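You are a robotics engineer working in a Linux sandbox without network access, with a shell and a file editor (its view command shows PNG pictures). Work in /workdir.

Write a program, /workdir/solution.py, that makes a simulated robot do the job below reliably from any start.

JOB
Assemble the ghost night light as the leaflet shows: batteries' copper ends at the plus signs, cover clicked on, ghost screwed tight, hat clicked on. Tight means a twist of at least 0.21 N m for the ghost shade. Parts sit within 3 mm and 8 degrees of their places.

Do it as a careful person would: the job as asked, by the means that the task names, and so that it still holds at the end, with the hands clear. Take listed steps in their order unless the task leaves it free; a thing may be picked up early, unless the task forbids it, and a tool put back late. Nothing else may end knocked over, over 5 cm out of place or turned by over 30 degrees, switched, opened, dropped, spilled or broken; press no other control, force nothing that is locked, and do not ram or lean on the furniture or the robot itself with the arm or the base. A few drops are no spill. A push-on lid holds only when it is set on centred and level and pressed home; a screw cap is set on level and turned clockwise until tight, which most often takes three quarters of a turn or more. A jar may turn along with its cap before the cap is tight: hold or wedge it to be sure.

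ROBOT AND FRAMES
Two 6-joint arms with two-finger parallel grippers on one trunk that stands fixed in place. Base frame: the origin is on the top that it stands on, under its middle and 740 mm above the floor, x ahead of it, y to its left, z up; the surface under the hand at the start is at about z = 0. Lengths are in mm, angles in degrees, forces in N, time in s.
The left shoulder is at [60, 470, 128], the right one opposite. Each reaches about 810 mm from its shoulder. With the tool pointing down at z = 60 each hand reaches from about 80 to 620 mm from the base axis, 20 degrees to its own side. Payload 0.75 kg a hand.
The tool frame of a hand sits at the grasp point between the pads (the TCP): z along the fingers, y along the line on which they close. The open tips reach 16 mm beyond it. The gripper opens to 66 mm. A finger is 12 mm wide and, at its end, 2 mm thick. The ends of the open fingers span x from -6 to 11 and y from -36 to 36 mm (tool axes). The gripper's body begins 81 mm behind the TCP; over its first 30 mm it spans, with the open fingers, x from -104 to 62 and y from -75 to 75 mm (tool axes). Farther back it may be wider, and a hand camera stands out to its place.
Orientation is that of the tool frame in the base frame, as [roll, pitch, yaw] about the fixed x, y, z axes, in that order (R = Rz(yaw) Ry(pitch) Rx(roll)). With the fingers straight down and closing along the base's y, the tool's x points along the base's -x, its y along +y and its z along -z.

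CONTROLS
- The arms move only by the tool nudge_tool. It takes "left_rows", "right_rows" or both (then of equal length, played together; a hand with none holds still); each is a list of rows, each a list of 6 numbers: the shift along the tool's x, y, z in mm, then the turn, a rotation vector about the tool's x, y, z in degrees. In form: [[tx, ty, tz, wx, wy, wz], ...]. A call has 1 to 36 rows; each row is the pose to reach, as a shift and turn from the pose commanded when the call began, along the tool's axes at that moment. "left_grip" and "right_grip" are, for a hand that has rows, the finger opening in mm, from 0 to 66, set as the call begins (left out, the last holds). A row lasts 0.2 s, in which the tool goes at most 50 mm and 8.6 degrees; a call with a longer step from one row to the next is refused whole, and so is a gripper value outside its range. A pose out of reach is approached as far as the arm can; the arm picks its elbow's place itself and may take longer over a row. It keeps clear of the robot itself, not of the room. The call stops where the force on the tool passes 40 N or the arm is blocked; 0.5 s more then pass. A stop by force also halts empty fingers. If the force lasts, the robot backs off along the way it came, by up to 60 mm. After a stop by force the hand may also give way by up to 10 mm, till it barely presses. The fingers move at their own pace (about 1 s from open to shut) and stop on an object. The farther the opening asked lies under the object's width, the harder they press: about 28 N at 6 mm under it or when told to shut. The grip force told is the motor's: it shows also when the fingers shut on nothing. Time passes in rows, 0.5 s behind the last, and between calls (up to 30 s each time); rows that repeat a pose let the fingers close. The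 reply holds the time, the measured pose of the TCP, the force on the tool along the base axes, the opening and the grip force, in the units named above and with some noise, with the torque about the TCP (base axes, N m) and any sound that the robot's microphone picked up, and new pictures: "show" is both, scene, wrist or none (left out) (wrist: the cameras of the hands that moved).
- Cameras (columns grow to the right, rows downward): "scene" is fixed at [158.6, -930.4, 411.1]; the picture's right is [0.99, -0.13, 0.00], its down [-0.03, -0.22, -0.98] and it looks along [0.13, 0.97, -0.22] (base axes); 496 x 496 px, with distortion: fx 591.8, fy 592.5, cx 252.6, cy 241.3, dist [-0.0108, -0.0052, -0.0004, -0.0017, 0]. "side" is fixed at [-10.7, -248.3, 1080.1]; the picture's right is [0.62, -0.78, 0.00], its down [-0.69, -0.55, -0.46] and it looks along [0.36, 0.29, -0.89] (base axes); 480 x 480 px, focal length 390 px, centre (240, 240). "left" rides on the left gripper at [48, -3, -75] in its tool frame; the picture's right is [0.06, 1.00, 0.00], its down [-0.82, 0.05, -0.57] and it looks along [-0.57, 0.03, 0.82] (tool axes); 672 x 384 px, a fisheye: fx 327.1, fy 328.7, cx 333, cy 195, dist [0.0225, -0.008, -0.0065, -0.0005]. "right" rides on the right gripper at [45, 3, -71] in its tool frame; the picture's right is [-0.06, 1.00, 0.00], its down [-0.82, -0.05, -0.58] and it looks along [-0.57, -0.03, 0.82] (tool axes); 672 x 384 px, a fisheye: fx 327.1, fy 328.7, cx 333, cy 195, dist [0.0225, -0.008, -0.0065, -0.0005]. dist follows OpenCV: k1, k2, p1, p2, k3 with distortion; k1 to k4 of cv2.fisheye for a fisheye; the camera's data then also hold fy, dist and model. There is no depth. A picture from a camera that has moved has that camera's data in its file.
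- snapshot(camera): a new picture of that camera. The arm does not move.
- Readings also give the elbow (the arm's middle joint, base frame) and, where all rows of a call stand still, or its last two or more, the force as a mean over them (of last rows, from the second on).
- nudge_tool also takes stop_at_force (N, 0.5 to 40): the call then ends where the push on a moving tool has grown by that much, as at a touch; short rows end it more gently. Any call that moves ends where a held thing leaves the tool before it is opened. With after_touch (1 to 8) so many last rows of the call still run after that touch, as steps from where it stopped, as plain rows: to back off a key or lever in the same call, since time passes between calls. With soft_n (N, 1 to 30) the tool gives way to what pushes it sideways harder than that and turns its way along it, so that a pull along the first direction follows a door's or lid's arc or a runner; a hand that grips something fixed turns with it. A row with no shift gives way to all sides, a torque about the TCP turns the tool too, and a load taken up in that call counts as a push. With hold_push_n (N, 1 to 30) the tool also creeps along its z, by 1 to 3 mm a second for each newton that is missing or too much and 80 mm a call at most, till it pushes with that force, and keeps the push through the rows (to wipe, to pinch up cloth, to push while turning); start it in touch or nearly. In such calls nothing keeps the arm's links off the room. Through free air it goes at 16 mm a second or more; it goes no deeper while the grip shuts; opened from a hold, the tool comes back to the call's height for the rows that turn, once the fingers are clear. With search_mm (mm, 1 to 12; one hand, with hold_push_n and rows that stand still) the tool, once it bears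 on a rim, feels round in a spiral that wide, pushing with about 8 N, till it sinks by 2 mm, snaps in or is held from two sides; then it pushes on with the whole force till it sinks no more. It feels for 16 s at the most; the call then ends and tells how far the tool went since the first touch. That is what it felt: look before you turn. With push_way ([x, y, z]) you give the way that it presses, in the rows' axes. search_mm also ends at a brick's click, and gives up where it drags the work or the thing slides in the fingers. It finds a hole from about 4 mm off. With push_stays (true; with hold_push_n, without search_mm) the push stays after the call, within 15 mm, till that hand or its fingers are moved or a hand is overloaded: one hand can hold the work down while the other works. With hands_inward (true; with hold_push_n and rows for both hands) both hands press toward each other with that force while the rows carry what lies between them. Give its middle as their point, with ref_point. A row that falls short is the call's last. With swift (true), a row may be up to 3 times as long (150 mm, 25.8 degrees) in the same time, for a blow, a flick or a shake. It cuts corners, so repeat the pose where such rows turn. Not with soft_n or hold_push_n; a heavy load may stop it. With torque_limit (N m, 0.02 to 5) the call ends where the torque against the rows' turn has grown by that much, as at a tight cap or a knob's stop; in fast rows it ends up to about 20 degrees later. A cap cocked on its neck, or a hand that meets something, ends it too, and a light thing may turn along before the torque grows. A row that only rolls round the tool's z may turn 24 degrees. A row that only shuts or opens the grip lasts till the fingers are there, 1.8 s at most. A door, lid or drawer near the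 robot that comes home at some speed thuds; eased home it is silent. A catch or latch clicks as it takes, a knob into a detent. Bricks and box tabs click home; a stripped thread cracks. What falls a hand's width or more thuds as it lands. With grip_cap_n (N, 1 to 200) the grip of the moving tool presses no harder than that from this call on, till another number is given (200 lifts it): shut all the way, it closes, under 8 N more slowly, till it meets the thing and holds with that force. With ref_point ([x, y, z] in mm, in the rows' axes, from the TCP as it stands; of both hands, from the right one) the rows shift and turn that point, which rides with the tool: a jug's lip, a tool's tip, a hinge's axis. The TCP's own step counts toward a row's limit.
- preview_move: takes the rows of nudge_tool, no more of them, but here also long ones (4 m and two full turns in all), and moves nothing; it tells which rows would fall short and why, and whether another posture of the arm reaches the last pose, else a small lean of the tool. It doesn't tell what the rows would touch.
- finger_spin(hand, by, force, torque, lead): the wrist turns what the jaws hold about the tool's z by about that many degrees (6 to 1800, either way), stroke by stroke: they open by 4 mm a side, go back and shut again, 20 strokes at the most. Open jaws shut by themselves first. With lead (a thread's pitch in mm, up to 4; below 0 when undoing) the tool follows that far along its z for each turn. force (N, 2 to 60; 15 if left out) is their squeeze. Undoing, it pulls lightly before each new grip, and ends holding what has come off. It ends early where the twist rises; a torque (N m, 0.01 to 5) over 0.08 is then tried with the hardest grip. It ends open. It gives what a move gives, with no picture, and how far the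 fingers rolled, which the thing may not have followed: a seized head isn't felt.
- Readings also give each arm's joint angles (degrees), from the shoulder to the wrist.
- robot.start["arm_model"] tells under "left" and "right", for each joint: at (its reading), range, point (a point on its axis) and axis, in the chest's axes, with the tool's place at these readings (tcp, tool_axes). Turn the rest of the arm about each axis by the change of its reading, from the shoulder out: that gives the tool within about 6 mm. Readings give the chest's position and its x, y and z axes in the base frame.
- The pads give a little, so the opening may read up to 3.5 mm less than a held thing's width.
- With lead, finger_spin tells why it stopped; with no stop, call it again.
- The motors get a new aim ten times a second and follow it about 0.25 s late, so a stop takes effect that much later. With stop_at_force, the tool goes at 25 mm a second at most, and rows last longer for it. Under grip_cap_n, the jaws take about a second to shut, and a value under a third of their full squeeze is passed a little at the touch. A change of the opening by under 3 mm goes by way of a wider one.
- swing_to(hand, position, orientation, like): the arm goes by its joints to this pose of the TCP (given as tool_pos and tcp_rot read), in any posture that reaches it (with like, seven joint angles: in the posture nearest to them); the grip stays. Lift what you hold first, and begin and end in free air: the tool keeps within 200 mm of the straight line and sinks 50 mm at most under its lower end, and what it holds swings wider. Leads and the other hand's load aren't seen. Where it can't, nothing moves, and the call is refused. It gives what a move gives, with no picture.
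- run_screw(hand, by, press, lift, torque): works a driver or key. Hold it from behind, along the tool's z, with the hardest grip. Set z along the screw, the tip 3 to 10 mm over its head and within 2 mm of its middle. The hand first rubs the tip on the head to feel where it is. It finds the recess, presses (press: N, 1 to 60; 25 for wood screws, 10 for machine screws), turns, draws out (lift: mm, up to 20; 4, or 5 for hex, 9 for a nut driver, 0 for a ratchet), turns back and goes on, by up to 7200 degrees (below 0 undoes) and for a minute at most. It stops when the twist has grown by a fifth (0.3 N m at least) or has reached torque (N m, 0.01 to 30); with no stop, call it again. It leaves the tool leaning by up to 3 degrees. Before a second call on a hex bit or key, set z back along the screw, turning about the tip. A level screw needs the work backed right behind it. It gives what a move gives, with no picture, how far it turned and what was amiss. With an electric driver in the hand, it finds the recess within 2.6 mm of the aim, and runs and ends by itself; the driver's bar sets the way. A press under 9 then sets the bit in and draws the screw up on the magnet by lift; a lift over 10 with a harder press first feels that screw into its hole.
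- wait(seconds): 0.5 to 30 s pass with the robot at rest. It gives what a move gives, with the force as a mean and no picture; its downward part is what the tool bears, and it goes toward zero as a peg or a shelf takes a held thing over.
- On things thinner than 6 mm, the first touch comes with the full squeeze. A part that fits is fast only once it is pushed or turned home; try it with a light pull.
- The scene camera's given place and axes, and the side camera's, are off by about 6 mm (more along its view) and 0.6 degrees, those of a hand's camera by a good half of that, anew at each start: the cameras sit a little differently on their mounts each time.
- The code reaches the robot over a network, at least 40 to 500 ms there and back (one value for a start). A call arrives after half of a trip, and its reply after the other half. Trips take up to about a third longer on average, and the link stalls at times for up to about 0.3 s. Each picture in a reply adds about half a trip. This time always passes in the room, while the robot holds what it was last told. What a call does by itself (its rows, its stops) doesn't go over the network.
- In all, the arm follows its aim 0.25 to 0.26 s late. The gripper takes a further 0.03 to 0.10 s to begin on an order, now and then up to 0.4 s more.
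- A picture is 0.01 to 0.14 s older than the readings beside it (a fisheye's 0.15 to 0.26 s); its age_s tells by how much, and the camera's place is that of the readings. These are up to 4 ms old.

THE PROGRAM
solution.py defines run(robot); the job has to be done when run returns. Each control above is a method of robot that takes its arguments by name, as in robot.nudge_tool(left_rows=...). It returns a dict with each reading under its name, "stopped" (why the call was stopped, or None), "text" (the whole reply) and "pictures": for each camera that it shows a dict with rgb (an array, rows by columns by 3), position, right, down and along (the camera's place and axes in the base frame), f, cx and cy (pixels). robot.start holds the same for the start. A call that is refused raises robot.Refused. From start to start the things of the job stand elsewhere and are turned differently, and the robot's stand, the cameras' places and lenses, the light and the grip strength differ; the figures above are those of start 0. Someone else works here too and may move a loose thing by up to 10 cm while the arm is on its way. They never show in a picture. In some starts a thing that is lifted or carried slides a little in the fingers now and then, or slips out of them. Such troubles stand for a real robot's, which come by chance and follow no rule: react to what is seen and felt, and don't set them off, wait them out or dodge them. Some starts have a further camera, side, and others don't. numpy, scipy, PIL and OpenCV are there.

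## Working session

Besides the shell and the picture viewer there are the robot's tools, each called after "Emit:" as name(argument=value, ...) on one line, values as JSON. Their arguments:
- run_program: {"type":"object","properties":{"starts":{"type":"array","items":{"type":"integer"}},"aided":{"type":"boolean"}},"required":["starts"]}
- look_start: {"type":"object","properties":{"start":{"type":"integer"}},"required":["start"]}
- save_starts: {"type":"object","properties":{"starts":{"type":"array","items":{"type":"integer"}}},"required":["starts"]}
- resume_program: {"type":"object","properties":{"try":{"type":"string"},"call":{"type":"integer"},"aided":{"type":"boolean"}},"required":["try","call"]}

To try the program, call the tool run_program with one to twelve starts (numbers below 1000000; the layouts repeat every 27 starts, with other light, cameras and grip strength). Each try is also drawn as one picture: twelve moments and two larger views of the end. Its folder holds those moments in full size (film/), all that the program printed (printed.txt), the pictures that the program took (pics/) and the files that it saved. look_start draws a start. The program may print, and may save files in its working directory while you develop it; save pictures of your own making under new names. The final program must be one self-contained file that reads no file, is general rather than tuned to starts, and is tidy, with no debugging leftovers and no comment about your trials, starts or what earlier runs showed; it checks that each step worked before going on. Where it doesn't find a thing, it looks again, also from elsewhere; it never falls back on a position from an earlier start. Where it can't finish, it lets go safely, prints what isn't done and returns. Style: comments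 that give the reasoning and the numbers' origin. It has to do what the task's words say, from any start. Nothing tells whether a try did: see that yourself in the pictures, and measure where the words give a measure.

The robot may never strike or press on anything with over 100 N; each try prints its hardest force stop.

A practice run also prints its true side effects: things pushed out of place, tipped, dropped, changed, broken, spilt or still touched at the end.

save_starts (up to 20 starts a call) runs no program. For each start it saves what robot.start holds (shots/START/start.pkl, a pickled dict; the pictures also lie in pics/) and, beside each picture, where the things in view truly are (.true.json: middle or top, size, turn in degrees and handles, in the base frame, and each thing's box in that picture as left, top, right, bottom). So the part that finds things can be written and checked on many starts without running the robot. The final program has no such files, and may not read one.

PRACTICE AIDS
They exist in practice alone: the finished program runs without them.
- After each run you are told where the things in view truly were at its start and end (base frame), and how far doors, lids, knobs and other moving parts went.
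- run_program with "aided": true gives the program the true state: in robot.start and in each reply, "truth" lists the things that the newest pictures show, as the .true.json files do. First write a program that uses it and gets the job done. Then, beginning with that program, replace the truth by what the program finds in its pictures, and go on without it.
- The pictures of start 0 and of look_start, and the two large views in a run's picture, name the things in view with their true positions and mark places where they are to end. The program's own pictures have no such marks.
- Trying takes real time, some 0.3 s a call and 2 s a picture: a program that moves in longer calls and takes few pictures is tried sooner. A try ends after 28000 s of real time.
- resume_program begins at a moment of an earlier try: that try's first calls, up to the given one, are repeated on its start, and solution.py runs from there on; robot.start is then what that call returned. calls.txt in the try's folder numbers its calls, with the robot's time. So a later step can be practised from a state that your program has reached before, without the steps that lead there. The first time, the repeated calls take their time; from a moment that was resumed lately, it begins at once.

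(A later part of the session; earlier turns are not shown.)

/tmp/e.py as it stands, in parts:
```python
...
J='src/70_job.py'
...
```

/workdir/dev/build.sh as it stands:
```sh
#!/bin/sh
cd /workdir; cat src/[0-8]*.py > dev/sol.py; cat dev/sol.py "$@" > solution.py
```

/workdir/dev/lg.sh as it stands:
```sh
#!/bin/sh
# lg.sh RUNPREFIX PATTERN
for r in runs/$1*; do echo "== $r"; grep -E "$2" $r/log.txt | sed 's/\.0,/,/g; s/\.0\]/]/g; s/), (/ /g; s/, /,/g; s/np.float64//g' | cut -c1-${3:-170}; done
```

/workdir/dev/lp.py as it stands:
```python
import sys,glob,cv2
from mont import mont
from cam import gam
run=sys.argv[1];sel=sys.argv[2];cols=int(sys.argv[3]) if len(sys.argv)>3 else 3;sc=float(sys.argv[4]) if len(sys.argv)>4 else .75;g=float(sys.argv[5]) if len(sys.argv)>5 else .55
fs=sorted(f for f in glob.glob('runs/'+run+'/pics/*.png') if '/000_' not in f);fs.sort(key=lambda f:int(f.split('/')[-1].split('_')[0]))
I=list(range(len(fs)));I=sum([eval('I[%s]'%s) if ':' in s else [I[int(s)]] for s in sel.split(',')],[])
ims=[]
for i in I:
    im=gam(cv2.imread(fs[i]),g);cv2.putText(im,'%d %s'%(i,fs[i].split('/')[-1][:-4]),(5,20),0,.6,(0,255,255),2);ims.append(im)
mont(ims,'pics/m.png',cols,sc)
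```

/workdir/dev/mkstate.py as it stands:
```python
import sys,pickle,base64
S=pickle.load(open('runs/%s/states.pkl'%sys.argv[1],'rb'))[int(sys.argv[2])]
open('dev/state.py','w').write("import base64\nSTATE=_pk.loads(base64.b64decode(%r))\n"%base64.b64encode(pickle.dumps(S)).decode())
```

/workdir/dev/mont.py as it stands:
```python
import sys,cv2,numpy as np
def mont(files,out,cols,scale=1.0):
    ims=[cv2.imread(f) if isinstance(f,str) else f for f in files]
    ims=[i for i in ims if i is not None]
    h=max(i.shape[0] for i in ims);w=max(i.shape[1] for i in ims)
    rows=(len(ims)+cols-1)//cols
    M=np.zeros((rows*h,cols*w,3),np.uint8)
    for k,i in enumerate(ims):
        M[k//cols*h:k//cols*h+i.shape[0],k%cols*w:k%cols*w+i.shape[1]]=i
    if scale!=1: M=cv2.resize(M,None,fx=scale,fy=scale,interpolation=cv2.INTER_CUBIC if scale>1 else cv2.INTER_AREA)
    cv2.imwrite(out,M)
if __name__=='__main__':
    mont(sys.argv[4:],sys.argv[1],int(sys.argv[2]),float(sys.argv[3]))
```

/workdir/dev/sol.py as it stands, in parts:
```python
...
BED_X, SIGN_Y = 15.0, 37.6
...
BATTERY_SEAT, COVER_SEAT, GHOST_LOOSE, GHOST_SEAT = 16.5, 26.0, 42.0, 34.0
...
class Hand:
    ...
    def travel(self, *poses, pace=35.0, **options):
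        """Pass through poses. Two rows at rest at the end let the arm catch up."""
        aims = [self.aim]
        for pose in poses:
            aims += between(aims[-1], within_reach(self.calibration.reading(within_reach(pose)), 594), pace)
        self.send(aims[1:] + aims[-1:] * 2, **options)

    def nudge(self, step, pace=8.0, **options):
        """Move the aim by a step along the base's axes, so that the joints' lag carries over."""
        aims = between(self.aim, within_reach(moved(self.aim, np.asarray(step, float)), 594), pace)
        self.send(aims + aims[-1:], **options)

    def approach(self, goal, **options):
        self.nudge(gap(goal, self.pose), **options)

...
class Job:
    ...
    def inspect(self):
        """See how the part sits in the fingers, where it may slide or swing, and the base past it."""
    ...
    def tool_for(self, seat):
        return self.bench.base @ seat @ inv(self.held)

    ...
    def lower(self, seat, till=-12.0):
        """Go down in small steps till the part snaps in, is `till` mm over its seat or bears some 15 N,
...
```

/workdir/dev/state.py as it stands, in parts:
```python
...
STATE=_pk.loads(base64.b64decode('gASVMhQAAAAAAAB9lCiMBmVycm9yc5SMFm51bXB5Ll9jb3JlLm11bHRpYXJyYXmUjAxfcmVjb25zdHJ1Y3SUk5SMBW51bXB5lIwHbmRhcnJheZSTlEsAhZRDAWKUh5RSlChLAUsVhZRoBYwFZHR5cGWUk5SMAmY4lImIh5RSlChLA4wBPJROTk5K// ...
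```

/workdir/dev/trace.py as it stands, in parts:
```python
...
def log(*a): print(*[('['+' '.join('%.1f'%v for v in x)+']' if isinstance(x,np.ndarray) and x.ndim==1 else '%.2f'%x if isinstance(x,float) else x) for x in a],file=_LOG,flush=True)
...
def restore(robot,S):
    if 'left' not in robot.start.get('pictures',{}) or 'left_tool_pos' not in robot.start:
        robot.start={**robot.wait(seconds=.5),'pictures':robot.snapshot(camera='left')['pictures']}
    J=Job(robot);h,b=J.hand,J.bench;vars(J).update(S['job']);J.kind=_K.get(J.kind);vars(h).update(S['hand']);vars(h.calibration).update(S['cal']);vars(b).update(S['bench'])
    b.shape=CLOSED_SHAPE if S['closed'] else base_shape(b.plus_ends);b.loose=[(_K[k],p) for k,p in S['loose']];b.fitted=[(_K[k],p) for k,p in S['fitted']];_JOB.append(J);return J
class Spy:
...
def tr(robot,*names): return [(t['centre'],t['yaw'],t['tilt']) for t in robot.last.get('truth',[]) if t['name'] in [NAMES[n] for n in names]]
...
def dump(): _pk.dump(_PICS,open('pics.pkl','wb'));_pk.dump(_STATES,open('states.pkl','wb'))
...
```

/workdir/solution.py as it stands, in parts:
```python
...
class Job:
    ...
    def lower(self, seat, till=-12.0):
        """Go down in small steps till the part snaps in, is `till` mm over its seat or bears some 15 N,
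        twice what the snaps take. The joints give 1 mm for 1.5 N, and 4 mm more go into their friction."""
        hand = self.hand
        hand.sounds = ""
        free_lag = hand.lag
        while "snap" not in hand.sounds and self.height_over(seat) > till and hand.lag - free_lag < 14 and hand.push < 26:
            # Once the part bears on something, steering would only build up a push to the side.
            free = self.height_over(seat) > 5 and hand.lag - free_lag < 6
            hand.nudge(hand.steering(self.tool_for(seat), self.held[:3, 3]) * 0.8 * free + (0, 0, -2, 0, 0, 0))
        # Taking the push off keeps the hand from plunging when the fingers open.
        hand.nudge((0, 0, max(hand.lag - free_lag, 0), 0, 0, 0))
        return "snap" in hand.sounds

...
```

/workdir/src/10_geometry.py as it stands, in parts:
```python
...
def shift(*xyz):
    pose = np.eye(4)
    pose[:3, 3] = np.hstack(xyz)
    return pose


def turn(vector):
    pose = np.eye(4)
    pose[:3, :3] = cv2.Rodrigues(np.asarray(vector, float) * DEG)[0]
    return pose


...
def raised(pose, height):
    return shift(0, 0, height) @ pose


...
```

```bash
cd /workdir && grep '^>' runs/018_start7/log.txt | sed 's/\.0,/,/g; s/\.0\]/]/g' | cut -c1-420; grep '^>' runs/017_start7/log.txt | sed 's/\.0,/,/g; s/\.0\]/]/g' | cut -c1-420 | tail; grep -B3 -A1 'LOWER ghost' runs/015_start7/log.txt | cut -c1-200; tail -5 runs/018_start7/calls.txt; cat runs/018_start7/printed.txt
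```

```text
> [([362, 233, 36], -90, 0), ([362, 234, 83], 27, 0), ([362, 233, 15], -90, 0)]
> lim 0.03 stopped in row 19  [0.03, -0.17, -0.03] 98.10 [([362, 233, 36], -90, 0), ([362, 233, 82], 10, 0), ([362, 233, 15], -90, 0)] None
> lim 0.07 stopped in row 18  [0.04, -0.24, -0.02] 98.80 [([361, 233, 36], -90, 0), ([361, 233, 82], 11, 0), ([361, 233, 15], -91, 0)] None
> lim 0.12 stopped in row 22  [0.09, -0.11, 0.01] 95.20 [([361, 233, 36], -91, 0), ([361, 233, 82], 8, 0), ([361, 233, 15], -91, 0)] None
> lim 0.17 stopped in row 26  [0.05, -0.04, -0.02] 90.20 [([361, 233, 36], -91, 0), ([361, 233, 82], 3, 0), ([361, 233, 15], -91, 0)] None
> lim 0.21 stopped in row 29  [0.16, 0.03, -0.02] 87.40 [([361, 233, 36], -91, 0), ([361, 233, 82], 1, 0), ([361, 233, 15], -91, 0)] None
> lim 0.25 stopped in row 31  [0.11, 0.04, 0.03] 85.00 [([361, 233, 36], -91, 0), ([361, 233, 82], -1, 0), ([361, 233, 15], -91, 0)] None
> [(25, 0.07), (23, 0.07), (21, 0.07), (19, 0.13), (17, 0.06), (16, 0.2), (13, 0.18), (12, 0.2), (10, 0.18), (8, 0.31), (6, 0.24), (5, 0.38), (3, 0.38), (1, 0.45), (-1, 0.38), (-3, 0.39), (-5, 0.4), (-7, 0.53), (-8, 0.5), (-10, 0.52), (-11, 0.59)] pop [-1.1, -0.2, 16.3] [0.22, 0.6, 0.59] [([362, 232, 36], -91, 0), ([362, 232, 82], -11, 0), ([361, 232, 15], -90, 0)]
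> again 13 None [-1.4, 0.3, 24] [([368, 232, 39], -90, 3), ([366, 232, 85], -7, 3), ([361, 233, 15], -90, 0)]
> loosened None [([366, 239, 41], -78, 4), ([365, 236, 88], 35, 4), ([361, 233, 15], -89, 0)]
> (0, 0, 9) [(34, -0.03), (32, 0.1), (31, 0.07), (28, 0.08), (26, 0.07), (24, -0.04), (23, 0.11), (20, 0.05), (18, 0.14), (17, 0.14), (15, 0.11), (13, 0.12), (11, 0.12), (9, 0.18), (7, 0.18), (5, 0.19), (3, 0.27), (2, 0.26), (0, 0.3), (-2, 0.35), (-4, 0.38), (-6, 0.37), (-8, 0.41), (-10, 0.41), (-12, 0.52), (-13, 0.52), (-13, 0.72), (-13, 0.8)] None [-4.4, 3.3, 8.5] [-0.39, -0.12, 0.8] [([370, 232, 39], -93, 3), ([36
> loosened None [([367, 243, 41], -69, 5), ([366, 239, 87], 41, 5), ([361, 233, 15], -89, 0)]
> (0, 0, -9) [(40, -0.05), (38, 0.05), (36, 0.02), (34, 0.0), (32, -0.01), (30, 0.01), (28, 0.01), (26, 0.03), (24, 0.0), (22, 0.02), (20, 0.07), (18, 0.02), (16, 0.02), (14, 0.02), (12, 0.02), (10, 0.03), (8, 0.02), (6, 0.01), (4, -0.01), (2, 0.03), (0, 0.02), (-2, 0.03), (-4, 0.02), (-6, 0.01), (-8, 0.0), (-10, 0.05), (-12, -0.01), (-14, 0.06), (-16, 0.02)] None [-0.8, 1.2, -0.3] [0.04, -0.02, 0.02] [([367, 237, 45
> loosened None [([368, 236, 41], -113, 2), ([367, 234, 88], 44, 2), ([360, 232, 15], -90, 0)]
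> (3, 0, 0) [(43, 0.1), (41, 0.02), (39, 0.12), (36, 0.01), (35, 0.03), (33, 0.15), (31, 0.14), (28, 0.0), (27, 0.04), (25, 0.13), (23, 0.11), (21, 0.12), (19, 0.05), (17, 0.14), (15, 0.02), (13, 0.1), (11, 0.05), (9, 0.1), (7, 0.08), (5, 0.05), (3, 0.09), (0, 0.04), (-1, 0.13), (-3, 0.12), (-5, 0.02), (-7, 0.05), (-9, 0.11), (-11, 0.11), (-13, 0.15)] None [4.2, -0.4, 4.6] [0.04, 0.23, 0.15] [([369, 231, 42], -124, 2
> loosened None [([368, 234, 40], -85, 1), ([368, 234, 87], 46, 1), ([361, 232, 15], -90, 0)]
> (0, 3, 0) [(46, 0.14), (43, 0.03), (41, 0.06), (39, 0.08), (37, 0.09), (35, 0.05), (33, 0.02), (31, -0.01), (29, 0.01), (27, 0.06), (25, -0.03), (23, 0.02), (21, 0.02), (19, 0.0), (17, 0.04), (15, 0.09), (13, 0.07), (12, 0.12), (9, 0.15), (7, 0.1), (6, 0.17), (4, 0.13), (2, 0.18), (0, 0.18), (-2, 0.19), (-4, 0.23), (-6, 0.13), (-8, 0.24), (-10, 0.25)] None [1.7, -6.8, 7.3] [0.2, 0.2, 0.25] [([362, 227, 41], -104, 2
> loosened None [([367, 233, 41], -45, 1), ([366, 233, 88], 49, 1), ([360, 233, 15], -90, 0)]
  #163 t248 nudge [-0.0 0.0 2.0 0.0 0.0 0.0]  @ [361.4 237.3 118.6] F [6, -5, 3] Mz -0.02 g 52.00  
  #164 t250 nudge [-0.0 0.0 2.0 0.0 0.0 0.0]  @ [361.5 237.3 117.4] F [5, -4, 4] Mz -0.02 g 52.00  
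  #165 t250 nudge [-0.0 0.0 2.0 0.0 0.0 0.0]  @ [361.7 237.1 116.8] F [4, -2, 4] Mz -0.04 g 52.00  
LOWER ghost False [0.8 -1.5 15.1 -0.8 -0.6 0.4] [([361.0, 233.0, 105.0], -10.0, 1), ([361.0, 233.0, 15.0], -90.0, 0)]
TROUBLE in set_ghost the ghost didn't go over the neck
--
  #187 t275 nudge [-0.1 0.0 2.0 -0.0 -0.0 0.0]  @ [362.6 236.9 103.4] F [0, -2, 7] Mz -0.02 g 52.00  
  #188 t276 nudge [-0.1 0.0 2.0 -0.0 -0.0 0.0]  @ [362.2 237.4 101.9] F [2, -2, 8] Mz -0.01 g 52.00  
  #189 t278 nudge [-0.1 0.0 2.0 -0.0 -0.0 0.0]  @ [362.2 237.4 101.7] F [1, -1, 15] Mz 0.02 g 52.00  
LOWER ghost False [0.8 -0.3 -0.2 0.1 -0.0 -0.1] [([362.0, 233.0, 90.0], -10.0, 0), ([362.0, 233.0, 15.0], -90.0, 0)]
  #190 t280 nudge [0.0 0.0 0.0 -0.0 -0.0 0.0] {'left_grip': 66.0} @ [362.2 237.3 101.8] F [-1, 0, 0] Mz -0.01 g 66.00  
259 457.5 s nudge_tool
260 458.8 s nudge_tool
261 460.1 s nudge_tool
262 461.4 s nudge_tool
263 462.8 s nudge_tool
```

```bash
cd /workdir && grep -n -A2 'held \[-2.3 0.1 -12.6' runs/021_start3/log.txt | cut -c1-120; cat > dev/y3.py <<'E'
def run(robot):
    R=Spy(robot);J=restore(R,STATE);h=J.hand
    seat=shift(-BED_X,0,BATTERY_SEAT)@turn(Z*90*J.bench.plus_ends[0])
    for off in OFFS:
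        s=seat@shift(*off,0)
        h.travel(raised(J.tool_for(s),50));h.approach(raised(J.tool_for(s),32));J.inspect();h.approach(raised(J.tool_for(s),20))
        log('> off',off)
        if J.lower(s): break
        h.nudge((0,0,30,0,0,0));log('> lifted',tr(R,'base'))
    dump()
E
echo "OFFS=[(5,0),(4,0),(3,0),(-5,0),(-4,0),(-3,0),(0,5),(0,4),(0,3),(2,0),(-2,0),(0,2),(1,0)]" > /tmp/o.py; n=$(grep -A1 'held \[-2.3 0.1 -12.6' runs/021_start3/log.txt | grep -o '#[0-9]*' | tr -d '#'); echo $((n-1)); ./py dev/mkstate.py 021_start3 $((n-1)); dev/build.sh dev/trace.py dev/state.py /tmp/o.py dev/y3.py
```

```text
51:held [-2.3 0.1 -12.6 -0.7 -0.0 -179.8] [346.8 183.3 49.9] [([345.0, 184.0, 50.0], -90.0, 1)]
52-  #44 t75 nudge [1.4 -0.3 13.4 -0.1 0.4 0.4]  @ [347.7 184.7 58.4] F [6, -6, 4] Mz -0.05 g 13.20  
53-  #45 t76 nudge [-2.2 1.4 2.0 -0.8 -0.6 0.3]  @ [346.3 185.0 57.5] F [3, -4, 1] Mz -0.01 g 13.20  
43
```

Emit:
resume_program(try="021_start3", call=43, aided=true)

```text
start 3: the program ran to its end; ended at 94 s after 21 calls; force stops 0; side effects: nl cell0 is still touched; picture: runs/022_start3/film.png
truly, at the start (base frame, mm): green battery middle [456.0, 156.0, 7.0], turned -13.0 degrees; green battery middle [188.0, 236.0, 7.0], turned -114.0 degrees; bulb cover middle [309.0, 464.0, 11.0], turned 179.0 degrees; ghost shade middle [406.0, -14.0, 48.0], turned -78.0 degrees; witch hat middle [186.0, 158.0, 23.0], turned -143.0 degrees; eyeball stopper middle [261.0, -359.0, 25.0], turned -90.0 degrees; potion stand middle [366.0, -297.0, 10.0], turned -90.0 degrees; pumpkin stopper middle [261.0, -315.0, 26.0], turned -90.0 degrees; leaflet middle [645.0, -297.0, 133.0], turned -90.0 degrees; oval potion bottle middle [261.0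, -212.0, 35.0], turned -110.0 degrees; round potion bottle middle [416.0, -132.0, 35.0], turned -70.0 degrees; night light base middle [361.0, 183.0, 15.0], turned -90.0 degrees; six-sided potion bottle middle [261.0, -137.0, 35.0], turned -75.0 degrees; square potion bottle middle [341.0, -92.0, 35.0], turned -115.0 degrees
truly, at the end (base frame, mm): green battery middle [347.0, 182.0, 17.0], turned -90.0 degrees; green battery middle [188.0, 236.0, 7.0], turned -114.0 degrees; bulb cover middle [309.0, 464.0, 11.0], turned 179.0 degrees; ghost shade middle [406.0, -14.0, 48.0], turned -78.0 degrees; witch hat middle [186.0, 158.0, 23.0], turned -143.0 degrees; night light base middle [361.0, 183.0, 15.0], turned -90.0 degrees; eyeball stopper middle [261.0, -359.0, 25.0], turned -90.0 degrees; potion stand middle [366.0, -297.0, 10.0], turned -90.0 degrees; pumpkin stopper middle [261.0, -315.0, 26.0], turned -90.0 degrees; square potion bottle middle [341.0, -92.0, 35.0], turned -115.0 degrees; leaflet middle [663.0, 152.0, 133.0], turned -86.0 degrees; leaflet middle [645.0, -297.0, 133.0], turned -90.0 degrees; round potion bottle middle [416.0, -132.0, 35.0], turned -70.0 degrees; six-sided potion bottle middle [261.0, -137.0, 35.0], turned -75.0 degrees; oval potion bottle middle [261.0, -212.0, 35.0], turned -110.0 degrees
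```

```bash
cd /workdir && dev/lg.sh 022 '^>|LOWER|TROUBLE|FAIL' 170
```

```text
== runs/022_start3
> off (5,0)
LOWER battery True [1.3 1.2 -2.7 0.2 -0.5 0.3] [([347,182,17],-90,8 [188,236,7],-114,0 [361,183,15],-90,0)]
```

```bash
cd /workdir && cut -c1-150 runs/022_start3/log.txt | tail -22; ./py dev/lp.py 021_start3 18 1 1.5
```

```text
base 0 True [0.1 0.0 0.0 0.0 0.0 -0.2] 0.96 0.49
held [-2.5 0.1 -12.6 -0.7 -0.0 -179.7] [350.7 175.4 57.5] [([349.0, 177.0, 57.0], -90.0, 2)]
  #4 t78 nudge [-1.3 3.0 21.0 -1.0 -0.4 0.2]  @ [347.2 180.2 53.1] F [2, -2, 7] Mz -0.03 g 13.20  
> off (5, 0)
  #5 t79 nudge [-1.9 0.7 2.0 -0.2 -0.6 -0.2]  @ [346.1 181.3 50.5] F [3, -3, 5] Mz 0.02 g 13.20  
  #6 t80 nudge [-1.1 -0.2 2.0 0.1 -0.3 -0.2]  @ [346.7 182.7 48.6] F [1, -1, 5] Mz -0.01 g 13.20  
  #7 t81 nudge [0.1 0.3 2.0 -0.1 0.0 0.2]  @ [346.5 183.2 47.1] F [2, -3, 6] Mz 0.01 g 13.20  
  #8 t82 nudge [0.5 0.1 2.0 -0.0 0.1 0.2]  @ [345.8 183.5 43.2] F [-1, 2, 4] Mz 0.03 g 13.20  
  #9 t83 nudge [0.7 -0.5 2.0 0.1 0.2 0.1]  @ [346.4 181.9 41.6] F [3, -4, 5] Mz -0.01 g 13.20  
  #10 t84 nudge [-0.6 0.0 2.0 -0.0 -0.2 -0.2]  @ [346.0 182.1 40.0] F [-2, 0, 4] Mz 0.01 g 13.20  
  #11 t85 nudge [-0.4 -0.3 2.0 0.1 -0.1 -0.2]  @ [346.3 182.0 38.8] F [5, -4, 9] Mz -0.05 g 13.20  
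  #12 t86 nudge [-0.5 -0.0 2.0 0.0 -0.2 0.0]  @ [346.5 182.2 38.7] F [-2, 2, 8] Mz -0.02 g 13.20  
  #13 t87 nudge [-0.3 0.1 2.0 -0.1 -0.1 -0.1]  @ [346.8 182.1 38.0] F [0, -2, 10] Mz 0.02 g 13.20  
  #14 t88 nudge [-0.4 0.4 2.0 -0.1 -0.1 -0.1]  @ [346.6 182.5 35.1] F [2, -2, 9] Mz -0.06 g 13.00  
  #15 t89 nudge [-0.1 0.2 2.0 -0.1 -0.0 0.1]  @ [347.0 184.8 33.3] F [3, -4, 10] Mz -0.09 g 13.00  
  #16 t90 nudge [0.1 -0.0 2.0 0.0 0.0 -0.0]  @ [347.1 184.7 32.8] F [3, -2, 12] Mz -0.01 g 13.00  
  #17 t90 nudge [0.1 -0.0 2.0 0.0 0.0 -0.0]  @ [347.3 184.2 32.0] F [1, -1, 14] Mz -0.06 g 13.00  
  #18 t91 nudge [0.1 -0.0 2.0 0.0 0.0 -0.0]  @ [347.4 184.2 30.8] F [1, -1, 16] Mz -0.02 g 13.00  
  #19 t92 nudge [0.1 -0.0 2.0 0.0 0.0 -0.0]  @ [347.7 183.8 28.1] F [2, 0, 15] Mz -0.05 g 13.20  
  #20 t93 nudge [0.1 -0.0 2.0 0.0 0.0 -0.0]  @ [347.6 183.8 26.1] F [2, 0, 15] Mz -0.04 g 13.20  {'heard': 'snap'}
  #21 t94 nudge [-0.1 0.1 -4.9 0.0 0.0 -0.0]  @ [347.5 183.9 25.8] F [-1, 2, 6] Mz -0.05 g 13.20  
LOWER battery True [1.3 1.2 -2.7 0.2 -0.5 0.3] [([347.0, 182.0, 17.0], -90.0, 8), ([188.0, 236.0, 7.0], -114.0, 0), ([361.0, 183.0, 15.0], -90.0, 0)]
```

View /workdir/pics/m.png

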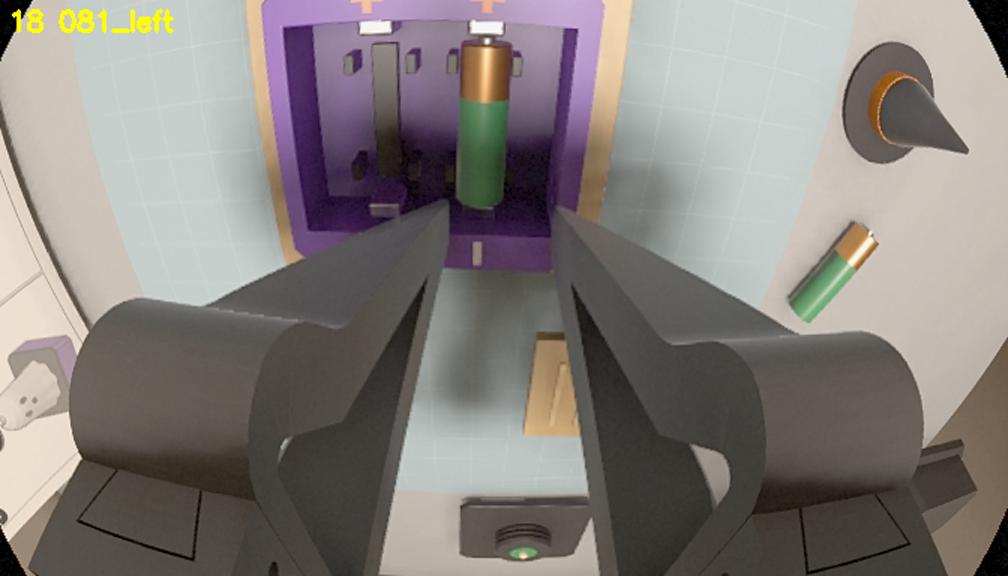

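```bash
cd /workdir && echo "OFFS=[(0,6),(0,-6),(0,5),(0,-5),(0,4),(0,-4),(0,3),(0,-3),(0,2),(0,-2),(0,1)]" > /tmp/o.py; dev/build.sh dev/trace.py dev/state.py /tmp/o.py dev/y3.py
```

```text
(no output)
```

Emit:
resume_program(try="021_start3", call=43, aided=true)

```text
start 3: the program ran to its end; ended at 335 s after 264 calls; force stops 0; side effects: nl cell0 is still touched; picture: runs/023_start3/film.png
truly, at the start (base frame, mm): green battery middle [456.0, 156.0, 7.0], turned -13.0 degrees; green battery middle [188.0, 236.0, 7.0], turned -114.0 degrees; bulb cover middle [309.0, 464.0, 11.0], turned 179.0 degrees; ghost shade middle [406.0, -14.0, 48.0], turned -78.0 degrees; witch hat middle [186.0, 158.0, 23.0], turned -143.0 degrees; eyeball stopper middle [261.0, -359.0, 25.0], turned -90.0 degrees; potion stand middle [366.0, -297.0, 10.0], turned -90.0 degrees; pumpkin stopper middle [261.0, -315.0, 26.0], turned -90.0 degrees; leaflet middle [645.0, -297.0, 133.0], turned -90.0 degrees; oval potion bottle middle [261.0, -212.0, 35.0], turned -110.0 degrees; round potion bottle middle [416.0, -132.0, 35.0], turned -70.0 degrees; night light base middle [361.0, 183.0, 15.0], turned -90.0 degrees; six-sided potion bottle middle [261.0, -137.0, 35.0], turned -75.0 degrees; square potion bottle middle [341.0, -92.0, 35.0], turned -115.0 degrees
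truly, at the end (base frame, mm): green battery middle [342.0, 188.0, 37.0], turned -90.0 degrees; green battery middle [188.0, 236.0, 7.0], turned -114.0 degrees; bulb cover middle [309.0, 464.0, 11.0], turned 179.0 degrees; ghost shade middle [406.0, -14.0, 48.0], turned -78.0 degrees; witch hat middle [186.0, 158.0, 23.0], turned -143.0 degrees; night light base middle [361.0, 184.0, 15.0], turned -90.0 degrees; eyeball stopper middle [261.0, -359.0, 25.0], turned -90.0 degrees; potion stand middle [366.0, -297.0, 10.0], turned -90.0 degrees; pumpkin stopper middle [261.0, -315.0, 26.0], turned -90.0 degrees; square potion bottle middle [341.0, -92.0, 35.0], turned -115.0 degrees; leaflet middle [663.0, 152.0, 133.0], turned -86.0 degrees; leaflet middle [645.0, -297.0, 133.0], turned -90.0 degrees; round potion bottle middle [416.0, -132.0, 35.0], turned -70.0 degrees; six-sided potion bottle middle [261.0, -137.0, 35.0], turned -75.0 degrees; oval potion bottle middle [261.0, -212.0, 35.0], turned -110.0 degrees
```

```bash
cd /workdir && dev/lg.sh 023 '^>|LOWER|TROUBLE|FAIL' 170
```

```text
== runs/023_start3
> off (0,6)
LOWER battery False [-1.9 -2.5 -3.7 0.1 -0.1 0.2] [([350,183,23],-90,34 [188,236,7],-114,0 [361,183,15],-90,0)]
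> lifted [([361,184,16],-90,2)]
> off (0,-6)
LOWER battery False [0.5 -1.3 7.6 -0.5 0.2 -0.4] [([340,184,24],-90,34 [188,236,7],-114,0 [361,184,15],-90,0)]
> lifted [([360,184,23],-91,8)]
> off (0,5)
LOWER battery False [-0.8 -1.1 9.6 -0.7 -0.1 0.1] [([350,184,25],-90,34 [188,236,7],-114,0 [360,184,15],-90,0)]
> lifted [([360,184,15],-90,0)]
> off (0,-5)
LOWER battery False [0.3 -0.1 9.5 -0.8 -1.1 0.1] [([340,184,25],-90,35 [188,236,7],-114,0 [360,184,15],-90,0)]
> lifted [([360,183,15],-90,0)]
> off (0,4)
LOWER battery False [0.3 -0.0 9.4 -0.4 0.6 -0.2] [([349,183,25],-90,33 [188,236,7],-114,0 [360,183,15],-90,0)]
> lifted [([360,184,15],-90,0)]
> off (0,-4)
LOWER battery False [0.1 -0.2 9.6 -0.6 -0.7 -0.2] [([341,183,25],-90,34 [188,236,7],-114,0 [360,184,15],-90,0)]
> lifted [([360,184,15],-90,0)]
> off (0,3)
LOWER battery False [-0.9 1.3 9.7 0.3 0.0 0.1] [([347,184,25],-90,34 [188,236,7],-114,0 [360,184,15],-90,0)]
> lifted [([360,184,15],-90,0)]
> off (0,-3)
LOWER battery False [0.1 0.2 9.7 -0.5 -0.3 0] [([342,183,25],-90,34 [188,236,7],-114,0 [361,184,15],-90,0)]
> lifted [([360,184,15],-90,0)]
> off (0,2)
LOWER battery False [-0.4 0.0 9.5 -0.4 -0.3 0.1] [([347,183,25],-90,34 [188,236,7],-114,0 [360,183,15],-90,0)]
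> lifted [([360,184,15],-90,0)]
> off (0,-2)
LOWER battery False [0.4 -0.4 9.3 -0.3 -0.5 -0.1] [([343,183,25],-90,34 [188,236,7],-114,0 [360,184,15],-90,0)]
> lifted [([360,184,15],-90,0)]
> off (0,1)
LOWER battery False [-0.4 1.2 5.7 -0.5 -0.9 0.1] [([346,184,21],-90,34 [188,236,7],-114,0 [360,184,15],-90,0)]
> lifted [([361,184,15],-90,0)]
```

```bash
cd /workdir && grep held runs/023_start3/log.txt | cut -c1-50; grep -m1 -B17 LOWER runs/023_start3/log.txt | sed 's/nudge \[.*\]  @//' | cut -c1-90;  tail -18 runs/023_start3/log.txt | sed 's/nudge \[.*\]  @//' | cut -c1-90
```

```text
held [-1.9 0.1 -12.6 -0.8 -0.0 -179.9] [356.6 181.
held [-1.8 -0.1 -1.4 -0.7 -0.0 -179.9] [343.9 180.
held [-2.1 -0.1 0.6 -0.7 -0.0 -179.3] [354.4 182.2
held [0.1 -0.1 0.6 -0.7 -0.0 -179.2] [343.9 184.5 
held [0.6 -0.1 0.6 -0.7 -0.0 -179.3] [354.9 181.5 
held [0.7 -0.1 0.6 -0.7 -0.0 -179.5] [342.7 183.4 
held [0.9 -0.1 0.6 -0.7 -0.0 -179.4] [351.8 182.2 
held [0.9 -0.0 0.6 -0.7 -0.0 -179.5] [345.2 181.3 
held [0.8 -0.0 0.6 -0.7 -0.0 -179.5] [351.3 181.5 
held [0.6 -0.0 0.6 -0.7 -0.0 -179.5] [344.7 182.7 
held [1.0 -0.0 0.6 -0.7 -0.0 -179.5] [350.6 181.2 
  #8 t82  [353.5 188.0 42.5] F [0, 0, 5] Mz -0.01 g 13.20  
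  #9 t83  [352.9 187.0 41.5] F [3, -2, 7] Mz -0.02 g 13.20  
  #10 t84  [352.8 186.8 40.0] F [2, -2, 6] Mz -0.02 g 13.20  
  #11 t85  [352.7 187.2 37.3] F [2, -3, 6] Mz 0.01 g 13.20  
  #12 t86  [352.6 187.6 35.5] F [0, 0, 6] Mz 0.04 g 13.20  
  #13 t87  [353.2 187.0 35.3] F [1, -3, 11] Mz -0.02 g 13.20  
  #14 t88  [353.2 186.9 35.3] F [0, -3, 12] Mz -0.07 g 13.20  
  #15 t89  [353.0 186.5 34.8] F [4, -5, 16] Mz -0.04 g 13.00  
  #16 t90  [352.2 186.2 33.8] F [-3, 1, 15] Mz 0.01 g 13.20  
  #17 t90  [352.0 186.0 33.5] F [-2, 0, 17] Mz -0.01 g 13.20  
  #18 t91  [351.8 185.9 33.1] F [-2, -1, 20] Mz 0.01 g 13.20  
  #19 t92  [351.3 185.3 32.4] F [-3, 1, 22] Mz 0.00 g 13.20  
  #20 t93  [351.3 185.1 30.5] F [-5, 1, 22] Mz 0.00 g 13.20  
  #21 t94  [351.2 184.6 29.0] F [-4, 0, 22] Mz -0.05 g 13.20  
  #22 t95  [351.0 184.7 24.6] F [-2, -1, 23] Mz -0.04 g 11.30  
  #23 t96  [351.1 184.7 24.5] F [-1, -2, 26] Mz -0.06 g 11.30  
  #24 t97  [351.0 185.0 24.8] F [-4, 2, 5] Mz 0.01 g 11.10  
LOWER battery False [-1.9 -2.5 -3.7 0.1 -0.1 0.2] [([350.0, 183.0, 23.0], -90.0, 34), ([18
  #249 t319  [346.6 184.4 37.9] F [3, -2, 6] Mz 0.01 g 10.50  
  #250 t320  [346.8 184.1 36.0] F [4, -2, 6] Mz 0.02 g 10.50  
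  #251 t321  [346.3 184.7 33.7] F [1, -1, 5] Mz -0.01 g 10.50  
  #252 t322  [346.3 184.4 31.8] F [2, -1, 6] Mz -0.02 g 10.50  
  #253 t323  [346.6 184.3 30.2] F [2, -2, 6] Mz 0.02 g 10.50  
  #254 t324  [347.3 183.7 28.3] F [2, -4, 6] Mz 0.04 g 10.50  
  #255 t325  [347.0 184.1 25.9] F [2, -3, 6] Mz 0.03 g 10.50  
  #256 t326  [346.9 184.5 23.3] F [3, -3, 7] Mz 0.02 g 10.50  
  #257 t327  [346.9 184.8 22.5] F [2, -3, 8] Mz 0.03 g 10.50  
  #258 t328  [346.9 184.9 21.5] F [2, -2, 9] Mz 0.07 g 10.50  
  #259 t329  [346.9 184.8 20.8] F [-2, 3, 12] Mz 0.01 g 10.50  
  #260 t330  [346.9 184.8 20.7] F [-3, 3, 17] Mz 0.06 g 10.50  
  #261 t331  [347.1 184.8 20.6] F [-2, 3, 22] Mz 0.01 g 10.50  
  #262 t332  [347.3 184.8 20.5] F [-5, 3, 27] Mz -0.02 g 10.50  
  #263 t333  [346.2 185.9 20.8] F [-3, 2, -3] Mz -0.02 g 10.50  
LOWER battery False [-0.4 1.2 5.7 -0.5 -0.9 0.1] [([346.0, 184.0, 21.0], -90.0, 34), ([188
  #264 t335  [342.8 189.9 37.1] F [-1, 2, -10] Mz -0.03 g 10.50  
> lifted [([361.0, 184.0, 15.0], -90.0, 0)]
```

```bash
cd /workdir && echo "OFFS=[(0,4),(0,-4),(0,3),(0,-3),(0,2),(0,-2),(0,1)]" > /tmp/o.py; dev/build.sh dev/trace.py dev/state.py /tmp/o.py dev/y3.py; sed -i 's/hand.lag - free_lag < 14/hand.lag - free_lag < 9/' solution.py
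```

```text
(no output)
```

Emit:
resume_program(try="021_start3", call=43, aided=true)

```text
start 3: the program ran to its end; ended at 93 s after 20 calls; force stops 0; side effects: nl cell0 is still touched; picture: runs/024_start3/film.png
truly, at the start (base frame, mm): green battery middle [456.0, 156.0, 7.0], turned -13.0 degrees; green battery middle [188.0, 236.0, 7.0], turned -114.0 degrees; bulb cover middle [309.0, 464.0, 11.0], turned 179.0 degrees; ghost shade middle [406.0, -14.0, 48.0], turned -78.0 degrees; witch hat middle [186.0, 158.0, 23.0], turned -143.0 degrees; eyeball stopper middle [261.0, -359.0, 25.0], turned -90.0 degrees; potion stand middle [366.0, -297.0, 10.0], turned -90.0 degrees; pumpkin stopper middle [261.0, -315.0, 26.0], turned -90.0 degrees; leaflet middle [645.0, -297.0, 133.0], turned -90.0 degrees; oval potion bottle middle [261.0, -212.0, 35.0], turned -110.0 degrees; round potion bottle middle [416.0, -132.0, 35.0], turned -70.0 degrees; night light base middle [361.0, 183.0, 15.0], turned -90.0 degrees; six-sided potion bottle middle [261.0, -137.0, 35.0], turned -75.0 degrees; square potion bottle middle [341.0, -92.0, 35.0], turned -115.0 degrees
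truly, at the end (base frame, mm): green battery middle [347.0, 183.0, 16.0], turned -90.0 degrees; green battery middle [188.0, 236.0, 7.0], turned -114.0 degrees; bulb cover middle [309.0, 464.0, 11.0], turned 179.0 degrees; ghost shade middle [406.0, -14.0, 48.0], turned -78.0 degrees; witch hat middle [186.0, 158.0, 23.0], turned -143.0 degrees; night light base middle [362.0, 183.0, 15.0], turned -90.0 degrees; eyeball stopper middle [261.0, -359.0, 25.0], turned -90.0 degrees; potion stand middle [366.0, -297.0, 10.0], turned -90.0 degrees; pumpkin stopper middle [261.0, -315.0, 26.0], turned -90.0 degrees; square potion bottle middle [341.0, -92.0, 35.0], turned -115.0 degrees; leaflet middle [663.0, 152.0, 133.0], turned -86.0 degrees; leaflet middle [645.0, -297.0, 133.0], turned -90.0 degrees; round potion bottle middle [416.0, -132.0, 35.0], turned -70.0 degrees; six-sided potion bottle middle [261.0, -137.0, 35.0], turned -75.0 degrees; oval potion bottle middle [261.0, -212.0, 35.0], turned -110.0 degrees
```

```bash
cd /workdir && dev/lg.sh 024 '^>|LOWER|TROUBLE|FAIL|held' 110; tail -12 runs/024_start3/log.txt | sed 's/nudge \[.*\]  @//' | cut -c1-90
```

```text
== runs/024_start3
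held [-2.0 0.1 -12.6 -0.8 -0.0 -179.9] [354.9 181.0 57.2] [([353,182,57],-91,1)]
> off (0,4)
LOWER battery True [-2.8 -0.4 -1.6 0.3 0.1 -0.3] [([347,183,16],-90,10 [188,236,7],-114,0 [362,183,15],-90,0)]
  #10 t84  [350.8 187.1 41.6] F [0, -1, 6] Mz 0.04 g 13.20  
  #11 t85  [350.9 187.2 40.2] F [4, -2, 6] Mz 0.01 g 13.20  
  #12 t86  [350.8 187.0 37.9] F [2, -3, 6] Mz 0.05 g 13.20  
  #13 t87  [351.3 186.8 36.1] F [3, -3, 6] Mz 0.02 g 13.20  
  #14 t88  [350.4 187.3 34.8] F [1, -3, 5] Mz -0.01 g 13.20  
  #15 t89  [350.4 187.2 34.5] F [2, -2, 10] Mz -0.03 g 13.20  
  #16 t90  [350.2 186.9 33.5] F [1, -4, 14] Mz -0.03 g 13.20  
  #17 t90  [349.9 186.8 33.1] F [-1, -2, 16] Mz 0.05 g 13.20  
  #18 t92  [349.3 186.8 31.8] F [-2, 0, 16] Mz 0.06 g 13.20  
  #19 t92  [348.1 186.9 27.0] F [-3, 0, 15] Mz 0.01 g 13.20  {'heard': 'snap'}
  #20 t93  [348.1 186.9 26.9] F [-5, 3, 11] Mz 0.04 g 13.20  
LOWER battery True [-2.8 -0.4 -1.6 0.3 0.1 -0.3] [([347.0, 183.0, 16.0], -90.0, 10), ([188
```

```bash
cd /workdir && echo "OFFS=[(-5,0),(-4,0),(-3,0),(-2,0),(-1,0)]" > /tmp/o.py; dev/build.sh dev/trace.py dev/state.py /tmp/o.py dev/y3.py; sed -i 's/hand.lag - free_lag < 14/hand.lag - free_lag < 11/' solution.py
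```

```text
(no output)
```

Emit:
resume_program(try="021_start3", call=43, aided=true)

```text
start 3: the program ran to its end; ended at 142 s after 69 calls; force stops 0; side effects: nl cell0 is still touched; picture: runs/025_start3/film.png
truly, at the start (base frame, mm): green battery middle [456.0, 156.0, 7.0], turned -13.0 degrees; green battery middle [188.0, 236.0, 7.0], turned -114.0 degrees; bulb cover middle [309.0, 464.0, 11.0], turned 179.0 degrees; ghost shade middle [406.0, -14.0, 48.0], turned -78.0 degrees; witch hat middle [186.0, 158.0, 23.0], turned -143.0 degrees; eyeball stopper middle [261.0, -359.0, 25.0], turned -90.0 degrees; potion stand middle [366.0, -297.0, 10.0], turned -90.0 degrees; pumpkin stopper middle [261.0, -315.0, 26.0], turned -90.0 degrees; leaflet middle [645.0, -297.0, 133.0], turned -90.0 degrees; oval potion bottle middle [261.0, -212.0, 35.0], turned -110.0 degrees; round potion bottle middle [416.0, -132.0, 35.0], turned -70.0 degrees; night light base middle [361.0, 183.0, 15.0], turned -90.0 degrees; six-sided potion bottle middle [261.0, -137.0, 35.0], turned -75.0 degrees; square potion bottle middle [341.0, -92.0, 35.0], turned -115.0 degrees
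truly, at the end (base frame, mm): green battery middle [346.0, 184.0, 17.0], turned -92.0 degrees; green battery middle [188.0, 236.0, 7.0], turned -114.0 degrees; bulb cover middle [309.0, 464.0, 11.0], turned 179.0 degrees; ghost shade middle [406.0, -14.0, 48.0], turned -78.0 degrees; witch hat middle [186.0, 158.0, 23.0], turned -143.0 degrees; night light base middle [360.0, 184.0, 15.0], turned -90.0 degrees; eyeball stopper middle [261.0, -359.0, 25.0], turned -90.0 degrees; potion stand middle [366.0, -297.0, 10.0], turned -90.0 degrees; pumpkin stopper middle [261.0, -315.0, 26.0], turned -90.0 degrees; square potion bottle middle [341.0, -92.0, 35.0], turned -115.0 degrees; leaflet middle [663.0, 152.0, 133.0], turned -86.0 degrees; leaflet middle [645.0, -297.0, 133.0], turned -90.0 degrees; round potion bottle middle [416.0, -132.0, 35.0], turned -70.0 degrees; six-sided potion bottle middle [261.0, -137.0, 35.0], turned -75.0 degrees; oval potion bottle middle [261.0, -212.0, 35.0], turned -110.0 degrees
```

```bash
cd /workdir && dev/lg.sh 025 '^>|LOWER|TROUBLE|FAIL|held' 110; tail -12 runs/025_start3/log.txt | sed 's/nudge \[.*\]  @//' | cut -c1-90; grep -m1 -B14 'LOWER battery False' runs/019_start2/log.txt | cut -c1-130
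```

```text
== runs/025_start3
held [-2.2 0.1 -12.6 -0.8 -0.0 -179.8] [349.7 186.6 52.3] [([348,188,52],-91,1)]
> off (-5,0)
LOWER battery False [-0.2 -3.8 3.1 -1.1 -0.5 -0.1] [([346,184,21],-90,13 [188,236,7],-114,0 [361,184,15],-90,0
> lifted [([361,183,15],-90,0)]
held [-4.3 -0.3 -7.8 -0.7 -0.0 -178.6] [351.0 183.2 57.5] [([349,184,54],-90,13)]
> off (-4,0)
LOWER battery False [0.0 0.4 10.2 -0.5 -1.0 0.1] [([345,189,24],-91,16 [188,236,7],-114,0 [360,184,15],-90,0)]
> lifted [([361,183,15],-90,0)]
held [-4.1 -0.3 -7.8 -0.7 -0.0 -178.5] [349.7 184.0 54.5] [([348,185,51],-91,15)]
> off (-3,0)
LOWER battery True [0.7 -1.3 1.5 0.3 -0.6 0] [([346,184,17],-92,11 [188,236,7],-114,0 [360,184,15],-90,0)]
  #59 t132  [346.1 191.8 35.9] F [1, -1, 6] Mz 0.05 g 13.20  
  #60 t133  [346.0 191.8 34.4] F [0, 0, 5] Mz 0.02 g 13.20  
  #61 t134  [346.0 190.6 32.9] F [2, -2, 6] Mz 0.01 g 13.20  
  #62 t135  [345.9 190.6 32.5] F [0, -2, 6] Mz 0.07 g 13.20  
  #63 t136  [345.9 190.6 32.1] F [-3, 0, 6] Mz 0.04 g 13.20  
  #64 t137  [345.9 190.6 32.1] F [1, -4, 11] Mz 0.09 g 13.20  
  #65 t138  [345.9 190.6 31.8] F [2, -5, 12] Mz 0.09 g 13.20  
  #66 t139  [346.2 190.5 30.9] F [3, -4, 17] Mz 0.02 g 13.20  
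  #67 t140  [346.7 190.6 28.7] F [2, -5, 17] Mz 0.02 g 13.20  
  #68 t140  [346.6 190.8 25.3] F [2, -6, 16] Mz 0.01 g 13.20  {'heard': 'snap'}
  #69 t142  [346.3 190.9 25.2] F [4, -6, 3] Mz -0.05 g 13.20  
LOWER battery True [0.7 -1.3 1.5 0.3 -0.6 0.0] [([346.0, 184.0, 17.0], -92.0, 11), ([188.0
  #40 t77 nudge [-0.6 0.3 2.0 -0.1 -0.1 -0.1]  @ [346.3 187.6 47.9] F [2, -1, 5] Mz -0.03 g 13.10  
  #41 t78 nudge [-0.3 0.1 2.0 -0.0 -0.0 -0.1]  @ [346.3 187.4 45.8] F [2, -2, 6] Mz -0.07 g 13.10  
  #42 t79 nudge [-0.4 0.1 2.0 -0.0 -0.1 -0.1]  @ [345.7 188.1 43.9] F [2, -2, 6] Mz 0.02 g 13.10  
  #43 t80 nudge [0.1 -0.4 2.0 0.1 0.1 -0.1]  @ [346.1 187.9 41.5] F [2, -2, 7] Mz -0.03 g 13.10  
  #44 t81 nudge [-0.0 -0.1 2.0 -0.0 0.0 0.0]  @ [345.9 188.1 40.1] F [2, -2, 6] Mz 0.00 g 13.10  
  #45 t82 nudge [0.1 -0.2 2.0 0.0 0.1 0.0]  @ [345.7 188.0 38.2] F [1, 0, 6] Mz -0.03 g 13.10  
  #46 t83 nudge [0.1 -0.4 2.0 0.1 0.1 0.0]  @ [346.1 187.8 36.9] F [2, -2, 7] Mz -0.09 g 13.10  
  #47 t84 nudge [-0.1 -0.1 2.0 -0.0 0.0 0.0]  @ [346.6 187.3 36.6] F [0, 1, 9] Mz -0.05 g 13.10  
  #48 t85 nudge [-0.1 -0.1 2.0 -0.0 0.0 0.0]  @ [347.3 186.7 35.0] F [1, -1, 10] Mz -0.05 g 13.10  
  #49 t86 nudge [-0.1 -0.1 2.0 -0.0 0.0 0.0]  @ [347.5 188.0 31.8] F [1, -1, 10] Mz -0.06 g 13.10  
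  #50 t87 nudge [-0.1 -0.1 2.0 -0.0 0.0 0.0]  @ [347.5 187.9 31.5] F [2, 1, 12] Mz -0.09 g 13.10  
  #51 t88 nudge [-0.1 -0.1 2.0 -0.0 0.0 0.0]  @ [347.8 187.7 30.7] F [-4, 4, 14] Mz -0.05 g 13.10  
  #52 t89 nudge [-0.1 -0.1 2.0 -0.0 0.0 0.0]  @ [348.0 187.8 29.0] F [-3, 2, 15] Mz 0.02 g 13.10  
  #53 t90 nudge [-0.1 -0.1 2.0 -0.0 0.0 0.0]  @ [348.0 187.5 26.5] F [-3, 1, 14] Mz -0.06 g 13.10  
LOWER battery False [2.1 -0.2 -6.1 0.1 0.2 -0.1] [([288.0, 287.0, 13.0], -70.0, 11), ([347.0, 182.0, 18.0], -91.0, 6), ([362.0, 18
```

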